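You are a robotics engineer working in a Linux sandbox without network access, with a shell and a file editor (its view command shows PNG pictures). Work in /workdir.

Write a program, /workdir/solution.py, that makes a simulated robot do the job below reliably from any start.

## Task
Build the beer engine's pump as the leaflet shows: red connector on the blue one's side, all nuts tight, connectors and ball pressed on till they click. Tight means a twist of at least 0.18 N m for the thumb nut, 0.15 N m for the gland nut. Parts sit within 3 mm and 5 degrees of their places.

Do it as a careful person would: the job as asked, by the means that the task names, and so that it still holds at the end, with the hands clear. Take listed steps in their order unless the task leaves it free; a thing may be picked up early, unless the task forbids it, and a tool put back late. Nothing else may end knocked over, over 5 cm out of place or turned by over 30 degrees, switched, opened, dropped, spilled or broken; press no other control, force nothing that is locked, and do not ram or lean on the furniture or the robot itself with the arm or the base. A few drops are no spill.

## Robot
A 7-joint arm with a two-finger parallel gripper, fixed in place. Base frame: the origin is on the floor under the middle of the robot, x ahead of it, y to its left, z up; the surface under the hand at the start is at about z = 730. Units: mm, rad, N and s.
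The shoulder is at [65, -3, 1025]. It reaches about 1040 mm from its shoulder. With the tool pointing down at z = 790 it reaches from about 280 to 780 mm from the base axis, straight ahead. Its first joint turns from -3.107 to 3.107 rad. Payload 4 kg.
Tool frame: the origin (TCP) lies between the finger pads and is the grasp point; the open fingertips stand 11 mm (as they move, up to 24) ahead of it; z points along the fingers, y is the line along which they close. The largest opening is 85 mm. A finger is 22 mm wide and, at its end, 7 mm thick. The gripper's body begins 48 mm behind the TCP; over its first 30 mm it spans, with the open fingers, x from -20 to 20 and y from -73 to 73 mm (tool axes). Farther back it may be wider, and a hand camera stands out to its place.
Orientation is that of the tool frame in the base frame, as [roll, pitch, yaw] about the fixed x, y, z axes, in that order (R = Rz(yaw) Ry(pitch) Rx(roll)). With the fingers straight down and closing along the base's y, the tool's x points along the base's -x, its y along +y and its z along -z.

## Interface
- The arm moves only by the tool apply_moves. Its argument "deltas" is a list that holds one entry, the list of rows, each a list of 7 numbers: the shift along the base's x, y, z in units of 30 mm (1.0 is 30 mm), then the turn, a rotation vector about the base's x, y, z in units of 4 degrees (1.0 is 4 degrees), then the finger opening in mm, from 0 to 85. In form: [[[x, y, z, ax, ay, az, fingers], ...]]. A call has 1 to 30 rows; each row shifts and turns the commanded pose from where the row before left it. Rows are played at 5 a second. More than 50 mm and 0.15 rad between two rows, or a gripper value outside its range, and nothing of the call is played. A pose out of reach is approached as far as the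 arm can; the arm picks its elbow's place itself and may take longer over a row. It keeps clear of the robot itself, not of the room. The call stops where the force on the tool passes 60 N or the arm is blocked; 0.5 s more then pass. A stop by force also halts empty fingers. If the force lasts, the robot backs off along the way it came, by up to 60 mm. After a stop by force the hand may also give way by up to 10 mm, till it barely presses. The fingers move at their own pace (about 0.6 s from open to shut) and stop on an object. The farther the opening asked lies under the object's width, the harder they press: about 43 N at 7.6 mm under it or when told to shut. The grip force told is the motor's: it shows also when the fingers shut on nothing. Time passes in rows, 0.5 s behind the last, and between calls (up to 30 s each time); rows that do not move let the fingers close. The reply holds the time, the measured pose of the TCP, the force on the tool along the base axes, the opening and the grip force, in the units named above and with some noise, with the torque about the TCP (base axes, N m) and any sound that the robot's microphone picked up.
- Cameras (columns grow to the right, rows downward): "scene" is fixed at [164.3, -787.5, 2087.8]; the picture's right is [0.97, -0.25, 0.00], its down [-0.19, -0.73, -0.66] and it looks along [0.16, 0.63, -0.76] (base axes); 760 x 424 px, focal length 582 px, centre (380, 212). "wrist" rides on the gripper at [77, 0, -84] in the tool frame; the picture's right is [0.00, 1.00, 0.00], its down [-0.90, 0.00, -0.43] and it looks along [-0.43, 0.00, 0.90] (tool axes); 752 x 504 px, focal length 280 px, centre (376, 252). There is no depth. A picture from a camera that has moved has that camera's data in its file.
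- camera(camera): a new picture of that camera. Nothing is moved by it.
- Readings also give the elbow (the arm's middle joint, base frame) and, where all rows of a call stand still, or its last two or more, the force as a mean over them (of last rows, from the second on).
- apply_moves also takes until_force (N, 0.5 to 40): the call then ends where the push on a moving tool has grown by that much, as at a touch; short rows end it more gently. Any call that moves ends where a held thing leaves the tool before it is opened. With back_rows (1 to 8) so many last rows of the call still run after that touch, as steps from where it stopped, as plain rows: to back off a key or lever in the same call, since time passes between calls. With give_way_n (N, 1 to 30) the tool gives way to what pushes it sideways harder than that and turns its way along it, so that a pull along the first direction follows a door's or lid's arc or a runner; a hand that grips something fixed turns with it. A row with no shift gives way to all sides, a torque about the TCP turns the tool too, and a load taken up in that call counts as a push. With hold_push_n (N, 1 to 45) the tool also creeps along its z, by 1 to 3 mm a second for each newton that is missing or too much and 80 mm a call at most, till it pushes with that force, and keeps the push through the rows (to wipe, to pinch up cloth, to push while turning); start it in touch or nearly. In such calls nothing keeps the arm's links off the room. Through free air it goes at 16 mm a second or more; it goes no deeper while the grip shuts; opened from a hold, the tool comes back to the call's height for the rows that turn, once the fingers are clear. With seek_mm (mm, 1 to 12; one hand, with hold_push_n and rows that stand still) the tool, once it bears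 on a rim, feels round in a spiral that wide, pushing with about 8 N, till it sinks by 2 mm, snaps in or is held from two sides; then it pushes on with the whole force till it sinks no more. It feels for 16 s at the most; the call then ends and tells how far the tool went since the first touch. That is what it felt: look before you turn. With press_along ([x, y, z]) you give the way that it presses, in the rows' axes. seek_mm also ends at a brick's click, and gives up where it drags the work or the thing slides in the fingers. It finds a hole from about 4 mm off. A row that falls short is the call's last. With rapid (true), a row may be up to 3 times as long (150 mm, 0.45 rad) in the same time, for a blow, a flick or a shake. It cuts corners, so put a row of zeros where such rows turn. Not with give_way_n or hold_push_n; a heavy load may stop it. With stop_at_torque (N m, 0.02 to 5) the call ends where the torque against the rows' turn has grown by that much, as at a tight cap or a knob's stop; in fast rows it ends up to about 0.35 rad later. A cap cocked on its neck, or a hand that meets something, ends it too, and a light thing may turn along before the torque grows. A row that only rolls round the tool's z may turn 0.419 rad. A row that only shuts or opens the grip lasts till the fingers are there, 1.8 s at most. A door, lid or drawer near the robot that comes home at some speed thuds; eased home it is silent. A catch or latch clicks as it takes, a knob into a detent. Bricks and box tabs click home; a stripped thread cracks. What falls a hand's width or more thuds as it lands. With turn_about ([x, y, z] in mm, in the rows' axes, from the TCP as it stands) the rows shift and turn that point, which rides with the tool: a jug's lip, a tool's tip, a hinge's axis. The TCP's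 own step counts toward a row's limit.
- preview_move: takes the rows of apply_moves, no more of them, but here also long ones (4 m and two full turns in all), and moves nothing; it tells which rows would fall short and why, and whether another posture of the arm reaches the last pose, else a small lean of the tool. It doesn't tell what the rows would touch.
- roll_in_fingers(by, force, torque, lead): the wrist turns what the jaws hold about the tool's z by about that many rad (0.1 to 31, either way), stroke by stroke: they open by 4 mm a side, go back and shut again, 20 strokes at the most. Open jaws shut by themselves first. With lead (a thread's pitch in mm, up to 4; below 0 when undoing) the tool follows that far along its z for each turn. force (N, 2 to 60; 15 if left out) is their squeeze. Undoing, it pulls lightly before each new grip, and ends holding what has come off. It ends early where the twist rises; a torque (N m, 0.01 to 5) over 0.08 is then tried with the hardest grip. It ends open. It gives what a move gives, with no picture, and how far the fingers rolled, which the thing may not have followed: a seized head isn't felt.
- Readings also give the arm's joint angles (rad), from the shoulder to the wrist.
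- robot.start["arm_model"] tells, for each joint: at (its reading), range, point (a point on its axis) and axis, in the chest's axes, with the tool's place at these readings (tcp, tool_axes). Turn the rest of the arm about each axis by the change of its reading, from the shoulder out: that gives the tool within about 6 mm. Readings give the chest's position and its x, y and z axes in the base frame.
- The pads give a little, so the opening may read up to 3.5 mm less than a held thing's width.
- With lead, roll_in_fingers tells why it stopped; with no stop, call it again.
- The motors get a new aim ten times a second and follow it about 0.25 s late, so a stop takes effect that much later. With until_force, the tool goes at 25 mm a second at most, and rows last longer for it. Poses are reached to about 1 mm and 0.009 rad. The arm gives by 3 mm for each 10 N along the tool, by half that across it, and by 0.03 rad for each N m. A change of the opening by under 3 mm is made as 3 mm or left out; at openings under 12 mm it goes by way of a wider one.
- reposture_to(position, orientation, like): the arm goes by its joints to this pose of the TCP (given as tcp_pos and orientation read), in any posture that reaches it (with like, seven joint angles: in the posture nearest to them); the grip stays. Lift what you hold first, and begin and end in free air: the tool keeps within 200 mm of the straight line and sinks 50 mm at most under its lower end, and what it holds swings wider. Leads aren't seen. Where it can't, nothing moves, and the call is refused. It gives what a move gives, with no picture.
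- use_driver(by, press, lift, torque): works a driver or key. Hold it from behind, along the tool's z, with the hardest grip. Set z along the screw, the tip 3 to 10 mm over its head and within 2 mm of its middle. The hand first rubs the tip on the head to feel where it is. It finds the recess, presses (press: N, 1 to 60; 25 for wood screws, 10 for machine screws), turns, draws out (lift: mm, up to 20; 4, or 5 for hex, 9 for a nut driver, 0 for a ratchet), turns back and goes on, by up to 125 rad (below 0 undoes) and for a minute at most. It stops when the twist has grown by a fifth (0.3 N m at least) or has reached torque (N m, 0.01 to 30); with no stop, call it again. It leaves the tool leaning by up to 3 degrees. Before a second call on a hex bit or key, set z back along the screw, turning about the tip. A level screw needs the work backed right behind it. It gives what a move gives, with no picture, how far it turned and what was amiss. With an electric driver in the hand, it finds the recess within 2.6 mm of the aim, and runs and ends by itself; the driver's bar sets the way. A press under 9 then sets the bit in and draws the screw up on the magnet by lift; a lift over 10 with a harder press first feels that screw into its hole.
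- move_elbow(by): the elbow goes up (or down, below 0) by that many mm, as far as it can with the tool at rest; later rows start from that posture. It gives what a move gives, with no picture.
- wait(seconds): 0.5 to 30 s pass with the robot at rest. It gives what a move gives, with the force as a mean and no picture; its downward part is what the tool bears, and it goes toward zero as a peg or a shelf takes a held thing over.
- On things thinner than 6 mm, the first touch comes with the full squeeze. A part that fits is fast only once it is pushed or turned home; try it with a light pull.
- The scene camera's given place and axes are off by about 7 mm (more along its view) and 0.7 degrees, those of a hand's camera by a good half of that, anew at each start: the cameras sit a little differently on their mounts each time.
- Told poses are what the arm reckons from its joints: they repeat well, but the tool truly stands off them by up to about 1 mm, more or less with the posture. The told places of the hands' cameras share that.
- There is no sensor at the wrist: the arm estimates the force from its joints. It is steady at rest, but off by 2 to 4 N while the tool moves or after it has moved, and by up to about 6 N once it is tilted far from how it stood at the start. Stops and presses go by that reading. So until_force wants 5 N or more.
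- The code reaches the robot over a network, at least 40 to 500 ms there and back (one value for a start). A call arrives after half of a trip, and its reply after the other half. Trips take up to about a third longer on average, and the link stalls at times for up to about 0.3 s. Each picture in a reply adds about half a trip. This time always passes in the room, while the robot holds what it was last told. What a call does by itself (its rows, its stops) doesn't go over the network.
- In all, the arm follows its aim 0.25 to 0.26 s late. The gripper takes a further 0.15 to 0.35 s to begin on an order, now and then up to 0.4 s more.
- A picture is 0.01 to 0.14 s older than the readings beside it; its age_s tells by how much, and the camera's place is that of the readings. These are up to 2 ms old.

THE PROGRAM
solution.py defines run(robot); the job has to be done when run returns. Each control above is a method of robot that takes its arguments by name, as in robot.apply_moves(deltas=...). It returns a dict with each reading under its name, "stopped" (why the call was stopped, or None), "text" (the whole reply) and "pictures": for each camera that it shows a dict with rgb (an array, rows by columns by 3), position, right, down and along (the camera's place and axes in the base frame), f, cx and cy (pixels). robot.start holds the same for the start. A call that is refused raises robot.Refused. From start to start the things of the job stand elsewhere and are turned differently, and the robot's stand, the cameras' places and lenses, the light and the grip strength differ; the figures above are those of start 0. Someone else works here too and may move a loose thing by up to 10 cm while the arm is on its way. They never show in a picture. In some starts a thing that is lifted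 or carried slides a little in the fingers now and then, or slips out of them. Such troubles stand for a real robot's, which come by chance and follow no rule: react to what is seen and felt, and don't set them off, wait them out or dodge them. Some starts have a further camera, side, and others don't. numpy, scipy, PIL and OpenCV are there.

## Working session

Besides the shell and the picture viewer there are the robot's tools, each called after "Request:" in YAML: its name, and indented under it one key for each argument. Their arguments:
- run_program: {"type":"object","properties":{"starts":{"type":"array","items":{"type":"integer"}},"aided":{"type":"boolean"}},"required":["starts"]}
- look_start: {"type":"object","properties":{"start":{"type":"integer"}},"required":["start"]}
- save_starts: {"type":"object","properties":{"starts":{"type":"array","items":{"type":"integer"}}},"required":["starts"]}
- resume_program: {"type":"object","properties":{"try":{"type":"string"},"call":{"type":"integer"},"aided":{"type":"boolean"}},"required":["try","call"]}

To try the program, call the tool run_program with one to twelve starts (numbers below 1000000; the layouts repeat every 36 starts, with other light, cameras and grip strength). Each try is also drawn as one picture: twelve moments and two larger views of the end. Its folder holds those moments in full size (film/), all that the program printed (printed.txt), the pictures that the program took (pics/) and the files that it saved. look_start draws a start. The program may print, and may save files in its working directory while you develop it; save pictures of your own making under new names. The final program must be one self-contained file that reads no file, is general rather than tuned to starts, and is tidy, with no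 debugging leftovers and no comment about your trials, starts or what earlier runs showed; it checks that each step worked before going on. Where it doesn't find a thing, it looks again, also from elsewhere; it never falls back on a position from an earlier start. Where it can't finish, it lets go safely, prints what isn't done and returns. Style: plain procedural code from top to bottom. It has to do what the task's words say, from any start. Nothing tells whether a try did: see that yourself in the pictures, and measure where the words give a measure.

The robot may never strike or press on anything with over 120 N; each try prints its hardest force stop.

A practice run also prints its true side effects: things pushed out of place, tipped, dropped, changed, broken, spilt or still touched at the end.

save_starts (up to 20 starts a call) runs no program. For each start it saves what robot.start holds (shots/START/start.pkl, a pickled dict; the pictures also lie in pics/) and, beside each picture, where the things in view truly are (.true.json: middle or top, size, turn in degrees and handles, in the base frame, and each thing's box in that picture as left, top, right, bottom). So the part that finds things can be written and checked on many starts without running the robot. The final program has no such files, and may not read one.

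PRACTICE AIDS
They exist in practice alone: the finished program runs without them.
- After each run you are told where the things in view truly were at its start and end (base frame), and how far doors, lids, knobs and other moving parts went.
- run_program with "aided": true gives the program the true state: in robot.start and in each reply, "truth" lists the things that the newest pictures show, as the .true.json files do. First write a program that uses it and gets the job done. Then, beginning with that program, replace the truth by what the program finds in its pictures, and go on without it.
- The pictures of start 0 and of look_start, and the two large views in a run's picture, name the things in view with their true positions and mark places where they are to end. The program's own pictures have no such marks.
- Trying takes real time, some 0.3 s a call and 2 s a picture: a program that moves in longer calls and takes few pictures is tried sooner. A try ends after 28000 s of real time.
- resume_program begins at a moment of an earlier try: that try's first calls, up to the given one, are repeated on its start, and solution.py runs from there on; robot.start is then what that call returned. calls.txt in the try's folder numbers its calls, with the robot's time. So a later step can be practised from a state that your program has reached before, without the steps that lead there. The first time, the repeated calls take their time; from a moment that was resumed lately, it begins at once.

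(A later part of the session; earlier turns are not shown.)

```bash
cd /workdir && wc -l src/* && cat src/a_motion.py src/b_shapes.py
```

```text
  300 src/a_motion.py
   76 src/b_shapes.py
  200 src/c_vision.py
  165 src/d_search.py
  374 src/e_handling.py
  411 src/f_steps.py
 1526 total
"""Builds the beer engine's pump in the order of the leaflet."""
import cv2
import numpy as np
from scipy.optimize import least_squares
from scipy.spatial.transform import Rotation

# Lengths are in mm and angles in rad. Heights named "z" are in the base frame,
# all other heights count from the table top or from a part's own bottom.
TABLE = 730.0
UP = np.array([0.0, 0.0, 1.0])
SHOULDER = np.array([60.0, 0.0, 1024.75])
UPPER_ARM, FOREARM, HAND = 420.8, 314.3, 309.5
FULL_STRETCH = 726.0

arm = {}      # the robot, its last reply, its measured and its commanded pose
things = {}   # the pose of each loose part
pump = {}     # where the pump stands and what is fitted to it
room = {}     # the bench's colour and outline, the leaflet and the carton


class Trouble(Exception):
    """A step did not come out as it should."""


# ---------------------------------------------------------------- geometry

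def wrap(a):
    return (a + np.pi) % (2 * np.pi) - np.pi


def heading(a):
    return np.array([np.cos(a), np.sin(a), 0.0])


def turn(vector):
    return Rotation.from_rotvec(vector).as_matrix()


def about_z(a):
    c, s = np.cos(a), np.sin(a)
    return np.array([[c, -s, 0], [s, c, 0], [0, 0, 1.0]])


def bearing(p):
    return np.arctan2(p[1] - SHOULDER[1], p[0] - SHOULDER[0])


def distance_out(p):
    return np.hypot(p[0] - SHOULDER[0], p[1] - SHOULDER[1])


def polar(a, r, z):
    return np.array([SHOULDER[0] + r * np.cos(a), SHOULDER[1] + r * np.sin(a), z])


def hand_axes(yaw, lean=0.0):
    """Fingers down, camera toward yaw; a lean above 0 points the fingers that way too."""
    c, s = np.cos(lean), np.sin(lean)
    return about_z(yaw) @ np.array([[c, 0, s], [0, -1.0, 0], [s, 0, -c]])


def yaw_of(R):
    return np.arctan2(R[0, 1], -R[1, 1])


def joints_for(p, R):
    """The joint angles of a pose with the elbow up, and how far the wrist is from the shoulder."""
    w = np.asarray(p) - R[:, 2] * HAND - SHOULDER
    d = np.linalg.norm(w)
    elbow = np.arccos(np.clip((d * d - UPPER_ARM ** 2 - FOREARM ** 2) / (2 * UPPER_ARM * FOREARM), -1, 1))
    first = np.arctan2(w[1], w[0])
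    second = np.arctan2(np.hypot(w[0], w[1]), w[2]) - np.arctan2(
        FOREARM * np.sin(elbow), UPPER_ARM + FOREARM * np.cos(elbow))
    M = (about_z(first) @ turn([0, second + elbow, 0])).T @ R @ np.diag([-1.0, -1, 1])
    fifth, seventh = -np.arctan2(M[1, 2], M[0, 2]), -np.arctan2(M[2, 1], -M[2, 0])
    sixth = np.arccos(np.clip(M[2, 2], -1, 1))
    if abs(fifth) > np.pi / 2:
        fifth, sixth, seventh = wrap(fifth + np.pi), -sixth, wrap(seventh + np.pi)
    return np.array([first, second, 0, elbow, fifth, sixth, seventh]), d


def reachable(p, R):
    q, d = joints_for(p, R)
    wrist = np.asarray(p) - R[:, 2] * HAND
    return 265 < d < FULL_STRETCH and distance_out(wrist) > 120 and all(abs(q[4:]) < [1.3, 1.98, 2.85])


def finger_reach(opening):
    """How far the fingertips stand ahead of the TCP."""
    return np.sqrt(57.5 ** 2 - (opening / 2 - 5.7) ** 2) - 33.2


# ---------------------------------------------------------------- keeping the hand clear

def hand_points(opening):
    """Points on the skin of the hand, in the tool frame."""
    key = ("hand", round(opening))
    if key not in arm:
        t, h = finger_reach(opening), opening / 2
        boxes = [(-20, 20, -45, 45, -106, -48, 6), (-38, 38, -40, 40, -300, -103, 13),
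                 (-56, -29, -19, 19, -122, -83, 7), (37, 101, -18, 18, -130, -83, 7),
                 (0, 79, -47, 47, -168, -141, 10)]
        for x, y0, y1, z0, z1, gap in ((11, h, h + 8, t - 38, t, 4), (11, h, h + 15, t - 40, t - 6, 4),
                                       (20, min(h, 12), h + 34, t - 62, t - 38, 5),
                                       (8, 20, max(h + 34, 64) + 2, -96, t - 55, 6)):
            boxes += [(-x, x, y0, y1, z0, z1, gap), (-x, x, -y1, -y0, z0, z1, gap)]
        skin = []
        for box in boxes:
            low, high = np.array(box[0:6:2], float), np.array(box[1:6:2], float)
            axes = [np.linspace(a, b, int((b - a) / box[6]) + 2) for a, b in zip(low, high)]
            grid = np.stack(np.meshgrid(*axes), -1).reshape(-1, 3)
            skin.append(grid[((grid == low) | (grid == high))[:, :2].any(1) | (grid[:, 2] == high[2])])
        arm[key] = np.vstack(skin).astype(np.float32)
    return arm[key]


def column(p, top, radius=0.0, half=(0.0, 0.0), yaw=0.0):
    """An obstacle that fills everything from the table up to the height top."""
    return [p[0], p[1], TABLE + top, radius, half[0], half[1], yaw]


def gap_to(points, columns, least=40.0):
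    """The least distance between points and columns, up to least."""
    low, high = points.min(0), points.max(0)
    for x, y, top, radius, hx, hy, yaw in columns:
        span = radius + np.hypot(hx, hy) + least
        if top + least < low[2] or not (low[0] - span < x < high[0] + span and low[1] - span < y < high[1] + span):
            continue
        near = points[points[:, 2] < top + least]
        if len(near):
            dx, dy, c, s = near[:, 0] - x, near[:, 1] - y, np.cos(yaw), np.sin(yaw)
            side = np.hypot(np.maximum(abs(dx * c + dy * s) - hx, 0), np.maximum(abs(dy * c - dx * s) - hy, 0)) - radius
            over = near[:, 2] - top
            least = min(least, float((np.hypot(np.maximum(side, 0), np.maximum(over, 0))
                                      + np.minimum(np.maximum(side, over), 0)).min()))
    return least


def hand_gap(p, R, opening, columns):
    """How clear the hand is at this pose and on its way straight down to it."""
    skin = hand_points(opening)
    points = skin @ R.T + p
    return min(gap_to(points, columns), points[skin[:, 2] < -20, 2].min() - TABLE)


# ---------------------------------------------------------------- moving

def note(reply, follow=False):
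    """Keeps a reply; after a stop the commanded pose is the measured one again."""
    arm["reply"] = reply
    arm["p"] = np.array(reply["tcp_pos"], float)
    arm["R"] = Rotation.from_euler("xyz", reply["orientation"]).as_matrix()
    arm["width"] = reply["gripper_width"]
    arm["force"] = np.array(reply["wrist_force"], float)
    if follow or reply.get("stopped"):
        arm["aim p"], arm["aim R"] = arm["p"], arm["R"]
    return reply


def play(poses, grip=None, **options):
    """Sends the tool through these poses, one row each."""
    if grip is not None:
        arm["grip"] = float(grip)
    while poses:
        batch, poses, rows = poses[:30], poses[30:], []
        for p, R in batch:
            spin = Rotation.from_matrix(R @ arm["aim R"].T).as_rotvec()
            rows.append([float(v) for v in (*(p - arm["aim p"]) / 30, *np.degrees(spin) / 4, arm["grip"])])
            arm["aim p"], arm["aim R"] = p, R
        stop = note(arm["robot"].apply_moves(deltas=[rows], **options), "hold_push_n" in options)["stopped"]
        if stop and "left the tool" in stop and arm["held"]:
            check_hold(look())
            if "hold_push_n" not in options:
                done = np.argmin([np.linalg.norm(p - arm["p"]) + 200 * np.linalg.norm(R - arm["R"]) for p, R in batch])
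                poses = between(arm["p"], arm["R"], *batch[done]) + batch[done + 1:] + poses
        elif stop:
            return stop
    return None


def between(p0, R0, p1, R1, step=40.0, swing=0.13):
    spin = Rotation.from_matrix(R1 @ R0.T).as_rotvec()
    n = int(max(np.linalg.norm(p1 - p0) / step, np.linalg.norm(spin) / swing)) + 1
    return [(p0 + (p1 - p0) * i / n, turn(spin * i / n) @ R0) for i in range(1, n + 1)]


def move(p, R=None, grip=None, step=40.0, **options):
    """A straight move."""
    R = arm["aim R"] if R is None else R
    return play(between(arm["aim p"], arm["aim R"], np.asarray(p, float), R, step), grip, **options)


def shift(by, step=20.0, **options):
    return move(arm["aim p"] + by, step=step, **options)


def set_grip(opening):
    return play([(arm["aim p"], arm["aim R"])], opening)


def pause(seconds=0.5):
    return note(arm["robot"].wait(seconds=seconds))


def settle(p, R, point=np.zeros(3), within=0.5):
    """Trims the command till this point of the tool truly reads where the pose would put it."""
    for _ in range(3):
        miss = p + R @ point - arm["p"] - arm["R"] @ point
        twist = Rotation.from_matrix(R @ arm["R"].T).as_rotvec()
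        if np.linalg.norm(miss * [1, 1, 0.4]) < within and np.linalg.norm(twist) < 0.009:
            break
        if np.linalg.norm(miss) > 6:
            raise Trouble("the hand did not reach its place")
        play([(arm["aim p"] + 0.7 * (p - arm["p"]), turn(0.7 * twist) @ arm["aim R"])])


def change_posture(p, R):
    """Goes by the joints to a pose high over the table, elbow up."""
    try:
        note(arm["robot"].reposture_to(position=[float(v) for v in p], like=[float(v) for v in joints_for(p, R)[0]],
                                       orientation=[float(v) for v in Rotation.from_matrix(R).as_euler("xyz")]), True)
    except arm["robot"].Refused:
        return False
    arm["aim p"], arm["aim R"] = np.array(p, float), R
    return np.linalg.norm(arm["p"] - p) < 5


def drawn_in(p, R, z):
    """The point at height z over p, or nearer to the robot where that is out of reach."""
    q = np.array([p[0], p[1], z])
    wrist = q - R[:, 2] * HAND - SHOULDER
    over = np.hypot(wrist[0], wrist[1]) - np.sqrt(max((FULL_STRETCH - 0.1) ** 2 - wrist[2] ** 2, 1))
    return q - max(over, 0) * heading(np.arctan2(wrist[1], wrist[0]))


def swing_path(p0, R0, p1, R1):
    """Poses along an arc round the robot; the hand turns the way that its last joint allows."""
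    q0, q1 = joints_for(arm["p"], arm["R"])[0], joints_for(p1, R1)[0]
    last = arm["reply"]["joint angles"]
    roll = last[6] + last[4] * np.cos(last[5])
    roll += wrap(q0[6] + q0[4] * np.cos(q0[5]) - roll)
    guess = q1[0] + q1[6] + q1[4] * np.cos(q1[5]) - q0[0] - roll
    total = guess + wrap(yaw_of(R1) - yaw_of(R0) - guess)
    rest = Rotation.from_matrix((about_z(total) @ R0).T @ R1).as_rotvec()
    a0, a1, r0, r1 = bearing(p0), bearing(p1), distance_out(p0), distance_out(p1)
    length = np.linalg.norm([(a1 - a0) * max(r0, r1), r1 - r0, p1[2] - p0[2]])
    n = int(max(length / 40, (abs(total) + np.linalg.norm(rest)) / 0.135)) + 1
    path = []
    for s in np.cumsum([0.5] + [1.0] * (n - 1) + [0.5]) / n:
        R = about_z(total * s) @ R0 @ turn(rest * s)
        p = polar(a0 + (a1 - a0) * s, r0 + (r1 - r0) * s, p0[2] + (p1[2] - p0[2]) * s)
        path.append((drawn_in(p, R, p[2]), R))
    return path


def upright_path(p, R, z0, z1):
    """Poses straight over p from one height to another, as far as the arm reaches."""
    return [(drawn_in(p, R, z), R) for z in np.linspace(z0, z1, int(abs(z1 - z0) / 28) + 2)[1:]]


def rise(by):
    play(upright_path(arm["aim p"], arm["aim R"], arm["aim p"][2], arm["aim p"][2] + by))


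def travel(p, R, grip=None):
    """Up, across at the lowest height that clears everything, and down to the pose."""
    skin = hand_points(min(max(arm["width"], arm["grip"] if grip is None else grip), 85))[::3]
    skin = np.vstack([skin, load_points()])
    columns = obstacles()
    for attempt in range(4):
        p0, R0 = arm["aim p"], arm["aim R"]
        least = TABLE + 10 if np.linalg.norm((p - p0)[:2]) < 120 else tallest_loose() + 15
        for z in np.arange(min(p0[2], p[2]), TABLE + 470, 15.0):
            start, end = drawn_in(p0, R0, max(p0[2], z)), drawn_in(p, R, max(p[2], z))
            path = swing_path(start, R0, end, R)
            clouds = (skin @ Q.T + q for q, Q in path)
            if (all(265 < joints_for(*pose)[1] for pose in path)
                    and all(cloud[:, 2].min() > least and gap_to(cloud, columns) > 18 for cloud in clouds)):
                break
        poses = upright_path(p0, R0, p0[2], start[2]) if start[2] > p0[2] + 0.1 else []
        for pose in path:
            poses += between(*(poses[-1] if poses else (p0, R0)), *pose, 49, 0.148)
        if attempt == 2:
            rise(max(TABLE + 330 + skin[:, 2].max() - p0[2], 1))
            end = drawn_in(p, R, max(p[2], arm["aim p"][2]))
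            change_posture(end, R)
        else:
            stop = play(poses, grip)
            if stop and np.linalg.norm(arm["force"]) > 25:
                raise Trouble("the arm met something on its way")
        if np.linalg.norm(arm["p"] - end) < 3.5 and np.linalg.norm(arm["R"] - R) < 0.03:
            break
        arm["aim p"], arm["aim R"] = arm["p"], arm["R"]
    else:
        raise Trouble("the arm did not get to a pose")
    sag = SHOULDER[2] + UPPER_ARM * np.cos(joints_for(end, R)[0][1]) - arm["reply"]["elbow"][2]
    if sag > 25:
        note(arm["robot"].move_elbow(by=float(sag)))
    if end[2] > p[2] + 0.1 and play(upright_path(p, R, end[2], p[2])):
        raise Trouble("the hand was stopped on its way down")

# ---------------------------------------------------------------- the shapes of the parts
# A shape is a list of pieces in the part's own frame: z along its axis, 0 at its bottom.

def rod(radius, low, high, x=0.0, y=0.0):
    return ("rod", radius, low, high, x, y)


def slab(x0, x1, y0, y1, low, high):
    return ("slab", x0, x1, y0, y1, low, high)


def rim(radius, height, x=0.0, y=0.0, facing=1):
    """A circle on a face that looks up (or down), such as the mouth of a hole."""
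    return ("rim", radius, height, x, y, facing)


def globe(radius, height):
    return ("globe", radius, height)


STUDS = [(40, 40), (-40, 40), (-40, -40), (40, -40)]
INLET, OUTLET = (0, -76.5), (0, -39.5)
NIPPLE = rod(4.6, 20.2, 30.5, *OUTLET)
CONNECTOR = [rod(9.3, 0, 29.5), rod(6.4, 29.5, 39.6), rim(5.5, 0, facing=-1)]
SHAPES = {
    "base": [slab(-74.1, 74.1, -94.3, 59, 0, 6.6), slab(-51.7, 51.7, -51.7, 51.7, 6.6, 24.6),
             slab(-15.6, 15.6, -92, -51.7, 6.6, 24.6), rod(4.6, 24.6, 36, *INLET), rod(20.2, 24.6, 38.4), rim(9.1, 38.4)]
            + [rod(5.7, 24.6, 132.1, *s) for s in STUDS] + [rod(2.5, 132.1, 154.8, *s) for s in STUDS],
    "foot valve": [rod(7.9, 1.5, 25.5)],
    "bottom seal": [rod(28.9, 0, 7.2), rim(22.2, 7.2)],
    "barrel": [("glass", 25.0, 0, 94.8, 0, 0), rim(22, 94.8)],
    "piston": [rod(21.4, 0, 20.6), rod(5, 20.6, 146.3), rod(3.5, 146.3, 157.5)],
    "flap valve": [rod(17.4, 0, 1.5), rod(10.8, 1.5, 10.6), rim(5.7, 10.6)],
    "top seal": [rod(29.5, 0, 8.9), rim(22.9, 8.9)],
    "top block": [slab(-52.1, 52.1, -52.1, 52.1, 7.7, 20.2), rod(11.9, 20.2, 33.9), rim(5.6, 33.9), NIPPLE]
                 + [rim(3.7, 20.2, *s) for s in STUDS],
    "thumb nut": [rod(12.5, 5, 14.8), rim(3.3, 14.8)],
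    "gland seal": [rod(9.8, 0, 8.4), rim(5.5, 8.4)],
    "gland nut": [rod(16.7, 0, 20.2), rim(5.6, 20.2)],
    "ball": [rod(7.4, 0, 13.6), globe(10.4, 22.5)],
    "blue connector": CONNECTOR,
    "red connector": CONNECTOR,
}

# Colours against the bench top, as logarithms: red over green, blue over green and brightness,
# then how much each of the three varies.
WHITE = (0.09, 0, 0.6, 0.06, 0.09, 0.22)
COLOURS = {
    "bench": (0, 0, 0, 0.04, 0.045, 0.4), "carton": (0.45, -0.33, 0, 0.13, 0.13, 0.5),
    "paper": (0.11, -0.02, 0.45, 0.05, 0.07, 0.3), "base": WHITE, "piston": WHITE, "top block": WHITE,
    "foot valve": (0.22, -1.1, 0.1, 0.12, 0.3, 0.5), "bottom seal": (0.09, 0.01, -0.7, 0.06, 0.06, 0.3),
    "barrel": (-0.07, 0.01, -0.2, 0.03, 0.04, 0.25), "flap valve": (-0.56, 0.22, 0, 0.2, 0.1, 0.5),
    "top seal": (-0.46, -0.42, -0.15, 0.16, 0.14, 0.5), "thumb nut": (0.26, -0.52, -0.1, 0.12, 0.26, 1.0),
    "gland seal": (0.58, -0.5, -0.1, 0.14, 0.2, 0.5), "gland nut": (0.09, 0.04, -0.55, 0.04, 0.05, 0.45),
    "ball": (0.1, -0.01, -0.15, 0.04, 0.05, 0.5), "blue connector": (-0.18, 0.68, -0.15, 0.17, 0.22, 0.5),
    "red connector": (1.0, -0.05, -0.25, 0.3, 0.14, 0.5),
}
# The ring on which a part shows its colour: inner and outer radius, height.
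FACES = {
    "base": (12, 48, 24), "foot valve": (0, 6, 22), "bottom seal": (24, 27, 7), "barrel": (0, 20, 10),
    "piston": (7, 19, 20), "flap valve": (7, 15, 6), "top seal": (24.5, 28, 9), "top block": (15, 48, 20),
    "thumb nut": (5, 11, 14), "gland seal": (6.5, 9, 8), "gland nut": (7, 15, 20), "ball": (0, 7, 20),
    "blue connector": (0, 7, 16), "red connector": (0, 7, 16),
}
# How a part lies on its side: the tilt of its axis, and the height of its middle, and the middle's place on the axis.
LYING = {"ball": (1.45, 9.6, 16.5), "blue connector": (np.pi / 2, 9.3, 16), "red connector": (np.pi / 2, 9.3, 16)}
# How a standing part is taken: the fingertips' height over its bottom, the opening before, the opening asked,
# the width that the jaws then read, and how far beside its axis they close.
GRIPS = {
    "base": (28, 58, 0, 41, 0), "foot valve": (18, 32, 0, 16, 0), "bottom seal": (1.5, 74, 46, 47, 0),
    "barrel": (65, 70, 0, 50.5, 0), "piston": (122, 34, 0, 10, 0), "flap valve": (4.5, 36, 16, 17, 0),
    "top seal": (2, 76, 47, 48, 0), "top block": (24, 44, 0, 24, 0), "thumb nut": (7.5, 44, 0, 25.5, 0),
    "gland seal": (2, 36, 15, 16, 0), "gland nut": (9, 52, 0, 34.5, 0), "ball": (15, 38, 0, 20.5, 0),
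    "blue connector": (18, 38, 0, 18.5, 0), "red connector": (18, 38, 0, 18.5, 0),
}
```

```bash
cd /workdir && cat src/c_vision.py src/d_search.py
```

```text
# ---------------------------------------------------------------- pictures

def aim_camera(view, trim):
    """Sets a view's camera: the place that was told, trimmed by a shift and a turn."""
    view["eye"] = view["told eye"] + view["told axes"] @ trim[:3]
    view["axes"] = view["told axes"] @ turn(trim[3:] / 300)
    return view


def make_view(picture, p, R, opening):
    rgb = picture["rgb"].astype(np.float32)
    light = np.log(cv2.GaussianBlur(rgb, (0, 0), 0.8) + 15)
    gx, gy = cv2.Sobel(light, -1, 1, 0, scale=1 / 8), cv2.Sobel(light, -1, 0, 1, scale=1 / 8)
    grain = np.dstack([(gx * gx - gy * gy).sum(2), (2 * gx * gy).sum(2)])
    power = np.linalg.norm(grain, axis=2)
    floor = 8 * np.median(power[:280]) + 1e-4
    u, _, vt = np.linalg.svd(np.c_[picture["right"], picture["down"], picture["along"]])
    view = {"light": light, "rgb": cv2.GaussianBlur(rgb, (0, 0), 0.6), "grain": grain / (power + floor)[..., None],
            "floor": np.sqrt(floor), "told eye": np.array(picture["position"], float), "told axes": u @ vt,
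            "f": picture["f"], "centre": np.array([picture["cx"] - 0.5, picture["cy"] - 0.5]),
            "clear": np.zeros(rgb.shape[:2], np.float32)}
    aim_camera(view, arm["trim"])
    view["clear"][6:-6, 6:-6] = 1
    t, h = finger_reach(opening), opening / 2
    for x, y0, y1, z0, z1 in ((12.5, h - 1, h + 9, t - 38, t + 1.5), (12.5, h + 2, h + 17, t - 40, t - 4),
                              (22, h + 1, h + 30, t - 55, t - 33), (22, 5, h + 42, -80, t - 46), (22, 0, 45, -80, -46)):
        for side in (1, -1):
            corners = np.array([[a, side * b, c] for a in (x, -x) for b in (y0, y1) for c in (z0, z1)])
            cv2.fillConvexPoly(view["clear"], cv2.convexHull(project(view, corners @ R.T + p).astype(np.int32)), 0)
    return view


def look():
    picture = arm["robot"].camera(camera="wrist")["pictures"]["wrist"]
    return make_view(picture, arm["p"], arm["R"], arm["width"])


def project(view, points):
    local = (points - view["eye"]) @ view["axes"]
    return view["centre"] + view["f"] * local[..., :2] / np.maximum(local[..., 2:], 0.01)


def read(image, pixels):
    """The image's values at these pixels."""
    flat = np.clip(pixels.reshape(-1, 2), -9999, 9999).astype(np.float32)
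    padded = np.pad(flat, ((0, -len(flat) % 1024 or 1024), (0, 0))).reshape(-1, 1024, 2)
    values = cv2.remap(image, padded, None, cv2.INTER_LINEAR, borderMode=cv2.BORDER_REPLICATE)
    return values.reshape(-1, *image.shape[2:])[:len(flat)].reshape(*pixels.shape[:-1], *image.shape[2:])


def hidden(points, eye, shape, slack=0.25):
    """Which points the solid pieces of a shape hide from the eye, all in the shape's frame."""
    ray = eye - points
    ray[abs(ray) < 1e-6] = 1e-6
    out = np.zeros(len(points), bool)
    for what, *size in shape:
        if what == "slab":
            a, b = (np.array(size[0::2]) + slack - points) / ray, (np.array(size[1::2]) - slack - points) / ray
            enter, leave = np.minimum(a, b).max(1), np.maximum(a, b).min(1)
        elif what in ("rod", "globe"):
            n, middle = (2, size[3:]) if what == "rod" else (3, (0, 0, size[1]))
            offset, d = points[:, :n] - middle, ray[:, :n]
            nearest = -(offset * d).sum(1) / (d * d).sum(1)
            spare = (size[0] - slack) ** 2 - ((offset + nearest[:, None] * d) ** 2).sum(1)
            half = np.sqrt(np.maximum(spare, 0) / (d * d).sum(1))
            enter, leave = nearest - half, nearest + half
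            if what == "rod":
                a, b = (size[1] + slack - points[:, 2]) / ray[:, 2], (size[2] - slack - points[:, 2]) / ray[:, 2]
                enter, leave = np.maximum(enter, np.minimum(a, b)), np.minimum(leave, np.maximum(a, b))
        else:
            continue
        out |= np.maximum(enter, 0) < np.minimum(leave, 1)
    return out


def in_sight(view, points):
    """Which points lie in the picture and not under the fingers' outline."""
    return read(view["clear"], project(view, points)) > 0.5


def outline(shape, eye, gap):
    """Points about gap apart on the edges of a shape that the eye can see, and the edges' directions."""
    points, along = [], []

    def circle(middle, radius, axes=np.eye(3)):
        a = np.linspace(0, 2 * np.pi, max(8, int(2 * np.pi * radius / gap)), endpoint=False)
        points.append(middle + radius * np.c_[np.cos(a), np.sin(a), 0 * a] @ axes)
        along.append(np.c_[-np.sin(a), np.cos(a), 0 * a] @ axes)

    def line(a, b):
        n = int(np.linalg.norm(b - a) / gap)
        points.append(a + (b - a) * (np.arange(n)[:, None] + 0.5) / max(n, 1))
        along.append(np.tile((b - a) / np.linalg.norm(b - a), (n, 1)))

    for what, *size in shape:
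        if what == "slab":
            corners = np.array([[x, y, z] for x in size[0:2] for y in size[2:4] for z in size[4:6]], float)
            for i in range(8):
                for bit in (1, 2, 4):
                    if not i & bit:
                        line(corners[i], corners[i | bit])
        elif what == "rim":
            if (eye[2] - size[1]) * size[4] > 0.2 * np.linalg.norm(eye - [*size[2:4], size[1]]):
                circle(np.array([*size[2:4], size[1]]), size[0])
        elif what == "globe":
            middle = np.array([0, 0, size[1]])
            share = (size[0] / np.linalg.norm(eye - middle)) ** 2
            circle(middle + (eye - middle) * share, size[0] * np.sqrt(1 - share), np.linalg.svd([eye - middle])[2][[1, 2, 0]])
        else:
            radius, low, high, x, y = size
            circle(np.array([x, y, low]), radius)
            circle(np.array([x, y, high]), radius)
            away = np.hypot(eye[0] - x, eye[1] - y)
            for side in (1, -1) if away > radius + 0.1 * abs(eye[2] - high) else ():
                edge = [x, y, 0] + radius * heading(np.arctan2(eye[1] - y, eye[0] - x) + side * np.arccos(radius / away))
                line(edge + UP * low, edge + UP * high)
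    points, along = np.vstack(points), np.vstack(along)
    ray = (eye - points) / np.linalg.norm(eye - points, axis=1, keepdims=True)
    keep = ~hidden(points, eye, shape) & (abs((ray * along).sum(1)) < 0.97)
    return points[keep], along[keep]


def edges_in(view, shape, p, R, screens=(), gap=2.5):
    """The edge points of a placed shape that show in a view; screens are other placed shapes."""
    points, along = outline(shape, (view["eye"] - p) @ R, gap * np.linalg.norm(view["eye"] - p) / view["f"])
    placed = points @ R.T + p
    keep = in_sight(view, placed)
    for other, q, Q in screens:
        keep &= ~hidden((placed - q) @ Q, (view["eye"] - q) @ Q, other, -1.0)
    return points[keep], along[keep]


def across(view, points, along):
    """The pixels of edge points, and the unit vectors across the edges there."""
    pixels = project(view, points)
    step = project(view, points + 0.1 * along) - pixels
    return pixels, step[..., ::-1] * [1, -1] / (np.linalg.norm(step, axis=-1, keepdims=True) + 1e-9)


def nearest_edges(view, pixels, normals, reach):
    """How far along each normal the picture's likeliest edge lies, and how plain it is (0 to 1)."""
    steps = np.arange(-2 * reach - 1.5, 2 * reach + 1.6, 0.5)
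    lines = pixels[:, None] + steps[:, None] * normals[:, None]
    sideways = (normals[:, ::-1] * [1, -1])[:, None]
    colour = sum(read(view["rgb"], lines + s * sideways) for s in (-1.2, 0, 1.2)) / 3
    slope = np.linalg.norm(colour[:, 2:] - colour[:, :-2], axis=2)
    plain = slope / (colour[:, 1:-1].mean(2) + 15) / view["floor"]
    peak = (slope[:, 1:-1] >= slope[:, 2:]) & (slope[:, 1:-1] > slope[:, :-2])
    worth = peak * plain[:, 1:-1] / (plain[:, 1:-1] + 2) * np.exp(-0.5 * (steps[2:-2] / reach) ** 2)
    i, best = np.arange(len(pixels)), worth.argmax(1) + 1
    before, top, after = slope[i, best - 1], slope[i, best], slope[i, best + 1]
    offset = steps[best + 1] + 0.25 * np.clip((after - before) / (2 * top - before - after + 1e-6), -1, 1)
    return offset, peak.any(1) * plain[i, best] ** 2 / (plain[i, best] ** 2 + 1)


def fit(shape, p, R, views, slack, screens=(), reaches=(4, 2, 1.2, 1), trim=False):
    """Moves a shape till its edges lie on those of the pictures.

    slack tells how far it may be off: along x, y, z (mm) and about them (rad); 0 holds it.
    With trim, the camera's mount is corrected as well.
    Gives the pose, and the share of the shape's edges that the pictures bear out."""
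    slack = np.r_[slack, [8] * 3, [4] * 3] if trim else np.array(slack, float)
    free = np.flatnonzero(slack)
    x, share = np.zeros(len(free)), 0.0

    def placed(x):
        change = np.zeros(len(slack))
        change[free] = x * slack[free]
        for view in views if trim else ():
            aim_camera(view, arm["trim"] + change[6:])
        return p + change[:3], turn(change[3:6]) @ R, change[6:]

    def misses(x):
        q, Q, _ = placed(x)
        return np.concatenate([((project(view, points @ Q.T + q) - found) * normals).sum(1)
                               for view, points, normals, found, _ in matches])

    for reach in reaches:
        q, Q, _ = placed(x)
        matches = []
        for view in views:
            points, along = edges_in(view, shape, q, Q, screens)
            if len(points) > 5:
                pixels, normals = across(view, points @ Q.T + q, along @ Q.T)
                offset, plain = nearest_edges(view, pixels, normals, reach)
                matches.append((view, points, normals, pixels + offset[:, None] * normals, plain))
        if not matches:
            return p, R, 0.0
        plain = np.concatenate([match[4] for match in matches])
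        for _ in range(3):
            miss = misses(x)
            slopes = np.array([(misses(x + 1e-3 * e) - miss) / 1e-3 for e in np.eye(len(x))]).reshape(len(x), len(miss))
            weight = plain / (1 + (miss / (0.6 * reach)) ** 2) / (0.6 + reach) ** 2
            x = x - np.linalg.solve((slopes * weight) @ slopes.T + np.eye(len(x)), (slopes * weight) @ miss + x)
        share = float(np.mean(plain * np.exp(-0.5 * (misses(x) / 0.9) ** 2)))
    q, Q, change = placed(x)
    if trim:
        arm["trim"] = arm["trim"] + change
    return q, Q, share

# ---------------------------------------------------------------- finding things

def kind_of(name):
    return name.rstrip(" 1234")


def tint(light):
    return np.stack([light[..., 0] - light[..., 1], light[..., 2] - light[..., 1], light.mean(-1)], -1)


def likeness(tints, kind):
    colour = np.array(COLOURS[kind], np.float32)
    alike = np.exp(-0.5 * (((tints - room["tint"] - colour[:3]) / colour[3:]) ** 2).sum(-1))
    glaring = kind in ("paper", "base", "piston", "top block", "thumb nut")
    return np.maximum(alike, np.float32(0.7 * glaring) * (tints[..., 2] > np.log(240)))


def cells(middle, span, size, height):
    steps = np.arange(-span, span + 1, size)
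    return np.stack(np.meshgrid(middle[0] + steps, middle[1] + steps, [TABLE + height]), -1)[:, :, 0].astype(np.float32)


def tints_at(views, points):
    """The colour that the views show at these points, near views counting most; far off where none shows it."""
    total, weights = np.zeros(points.shape, np.float32), np.full(points.shape[:-1], 1e-9, np.float32)
    for view in views:
        pixels = project(view, points)
        weight = read(view["clear"], pixels) * (300 / np.linalg.norm(points - view["eye"], axis=-1)) ** 5
        total += read(view["light"], pixels) * weight[..., None]
        weights += weight
    return tint(total / weights[..., None])


def best_views(views, p, count):
    """The views that show a point best."""
    seen = [view for view in views if in_sight(view, p + np.array([[8, 0, 0], [-8, 0, 0], [0, 8, 0], [0, -8, 0]])).all()]
    return sorted(seen, key=lambda view: np.linalg.norm(view["eye"] - p))[:count]


def agreement(views, shape, p, R, shifts, screens=()):
    """For each shift of a placed shape, how well the grain of the pictures runs along its edges."""
    total, count = np.zeros(len(shifts)), 1e-9
    for view in views:
        points, along = edges_in(view, shape, p, R, screens, 4.0)
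        if len(points):
            placed = points @ R.T + p
            n = across(view, placed, along @ R.T)[1]
            grain = read(view["grain"], project(view, placed + shifts[:, None]))
            total += grain[..., 0] @ (n[:, 0] ** 2 - n[:, 1] ** 2) + grain[..., 1] @ (2 * n[:, 0] * n[:, 1])
            count += len(points)
    return total / count


def paint(views, kind, p, R):
    """How well the pictures show a part's colour at this pose."""
    inner, outer, height = FACES[kind]
    points = np.array([r * heading(a) + UP * height for a in np.arange(0, 6.28, 0.3) for r in np.linspace(inner, outer, 3)])
    points = points @ R.T + p
    shares = []
    for view in views:
        seen = points[in_sight(view, points)]
        if len(seen) > 8:
            shares.append(likeness(tint(read(view["light"], project(view, seen))), kind).mean())
    return np.mean(shares) if shares else 0.0


def resting(kind, spot, yaw, lying):
    """The pose of a part that stands or lies on the table at a spot."""
    spot = np.array([spot[0], spot[1], TABLE])
    if not lying:
        return spot, about_z(yaw)
    tilt, height, middle = LYING[kind]
    R = about_z(yaw) @ turn([0, tilt, 0])
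    return spot + UP * height - R[:, 2] * middle, R


def refit(kind, p, R, views, shaded=False):
    """Fits a part on the table anew. Gives its pose and how sure that is; in the hand's shade its colour counts less."""
    turns = 0.1 if kind in ("base", "top block") or R[2, 2] < 0.7 else 0
    p, R, share = fit(SHAPES[kind], p, R, views, [4, 4, 0, 0, 0, turns])
    if kind == "top block":
        R = max((R @ about_z(quarter * np.pi / 2) for quarter in range(4)),
                key=lambda Q: agreement(views, [NIPPLE], p, Q, np.zeros((1, 3)))[0])
    return p, R, share * np.clip(0.1 + 2.5 * paint(views, kind, p, R), 0.78 * shaded, 1.0)


def sure_enough(kind, sure):
    return sure > {"barrel": 0.33, "ball": 0.5}.get(kind, 0.42)


def search(name, views, middle, span, layers=None):
    """Where the views show this part within span of middle. Gives its pose and how sure that is."""
    kind = kind_of(name)
    inner, outer, height = FACES[kind]
    height = 10 if height < 15 or kind in LYING else 20
    layers = {} if layers is None else layers
    if height not in layers:
        layers[height] = tints_at(views, cells(middle, span, 2.5, height))
    grid = cells(middle, span, 2.5, 0)
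    big = kind in ("base", "top block")
    out = np.linalg.norm(cells([0, 0], 125 if big else 50, 2.5, 0)[..., :2], axis=2)
    face, around = (out >= inner - 1) & (out <= outer + 1), abs(out - (2.3 * outer if big else outer + 16)) < 4
    score = cv2.filter2D(likeness(layers[height], kind), -1, face / face.sum() - around / around.sum())
    score *= np.sqrt(np.maximum(cv2.filter2D(likeness(layers[height], "bench"), -1, around / around.sum()), 0))
    score *= cv2.fillConvexPoly(np.zeros(score.shape, np.uint8), ((room["outline"] - grid[0, 0, :2]) / 2.5).astype(np.int32), 1)
    shifts = cells([0, 0], 18 if big else 10, 3 if big else 2, -TABLE).reshape(-1, 3)
    taken, found = obstacles(name), [(None, None, 0.0)]
    while len(found) < 7 and score.max() > 0.02 and found[-1][2] < 0.66:
        row, col = np.unravel_index(score.argmax(), score.shape)
        cv2.circle(score, (int(col), int(row)), int(max(outer, 16) / 2.5), 0.0, -1)
        spot = grid[row, col].astype(float)
        if gap_to(spot[None], taken) < 3:
            continue
        near = best_views(views, spot + UP * height, 4)
        poses = [resting(kind, spot, yaw, False) for yaw in (np.arange(0, 6.28, 0.12) if big else [0])]
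        poses += [resting(kind, spot, yaw, True) for yaw in np.arange(0, 6.28, 0.26) if kind in LYING]
        scores = np.array([agreement(near[:3], SHAPES[kind], p, R, shifts) for p, R in poses])
        fits = [refit(kind, poses[i][0] + shifts[scores[i].argmax()], poses[i][1], near)
                for i in np.argsort(-scores.max(1))[:5]]
        found.append(max(fits, key=lambda one: one[2]))
    return max(found, key=lambda one: one[2])


def learn_bench(views):
    """The bench top's colour is the commonest one in front of the robot."""
    points = np.array([polar(a, r, TABLE) for a in np.arange(-0.1, 1.0, 0.03) for r in range(380, 680, 15)])
    tints = tints_at(views, points)
    alike = (abs(tints[:, None] - tints) < [0.02, 0.02, 0.2]).all(2)
    room["tint"] = np.median(tints[alike[alike.sum(1).argmax()]], 0)


def map_room(views):
    """Finds the bench's outline, and the leaflet and the carton on it."""
    grid = cells([600, 200], 800, 5, 0)
    tints = tints_at(views, grid)
    bench = cv2.morphologyEx((likeness(tints, "bench") > 0.3).astype(np.uint8), cv2.MORPH_OPEN, np.ones((3, 3)))
    _, labels = cv2.connectedComponents(bench)
    ahead = labels[(bench > 0) & (np.linalg.norm(grid[..., :2] - [450, 200], axis=2) < 250)]
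    bench = labels == np.bincount(ahead).argmax()
    hull = cv2.convexHull(cv2.findNonZero(bench.astype(np.uint8)))
    inside = cv2.fillConvexPoly(np.zeros(bench.shape, np.uint8), hull, 1)
    room["outline"] = np.ascontiguousarray(grid[hull[:, 0, 1], hull[:, 0, 0], :2])
    paper = likeness(tints, "paper").astype(np.float32)
    offsets = cells([0, 0], 260, 5, 0)
    best = (0.0,)
    for yaw in np.arange(-0.6, 1.6, 0.02):
        deep, side = offsets @ heading(yaw), abs(offsets @ heading(yaw + np.pi / 2))
        sheet = (deep > 0) & (deep < 30) & (side < 210)
        front = (deep > -22) & (deep < -4) & (side < 210) | (deep > -22) & (deep < 8) & (side > 222) & (side < 255)
        score = (cv2.filter2D(paper * inside, -1, sheet / sheet.sum())
                 * cv2.filter2D(bench.astype(np.float32), -1, front / front.sum()))
        if score.max() > best[0]:
            best = (score.max(), grid.reshape(-1, 3)[score.argmax()], yaw)
    room["columns"] = []
    if best[0] > 0.35:
        _, foot, yaw = best
        room["columns"] = [column(foot + heading(yaw) * (deep + 100), 2 * deep + 30, 0, (103, 222), yaw)
                           for deep in range(0, 135, 15)]
    brown = cv2.morphologyEx((likeness(tints, "carton") > 0.3).astype(np.uint8), cv2.MORPH_OPEN, np.ones((9, 9)))
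    count, labels = cv2.connectedComponents(brown)
    for label in range(1, count):
        if (cv2.erode(inside, np.ones((5, 5))) * (labels == label)).sum() > 30:
            middle, size, degrees = cv2.minAreaRect(np.ascontiguousarray(grid[labels == label][:, :2]))
            room["columns"].append(column(middle, 105, 8, np.array(size) / 2, np.radians(degrees)))
```

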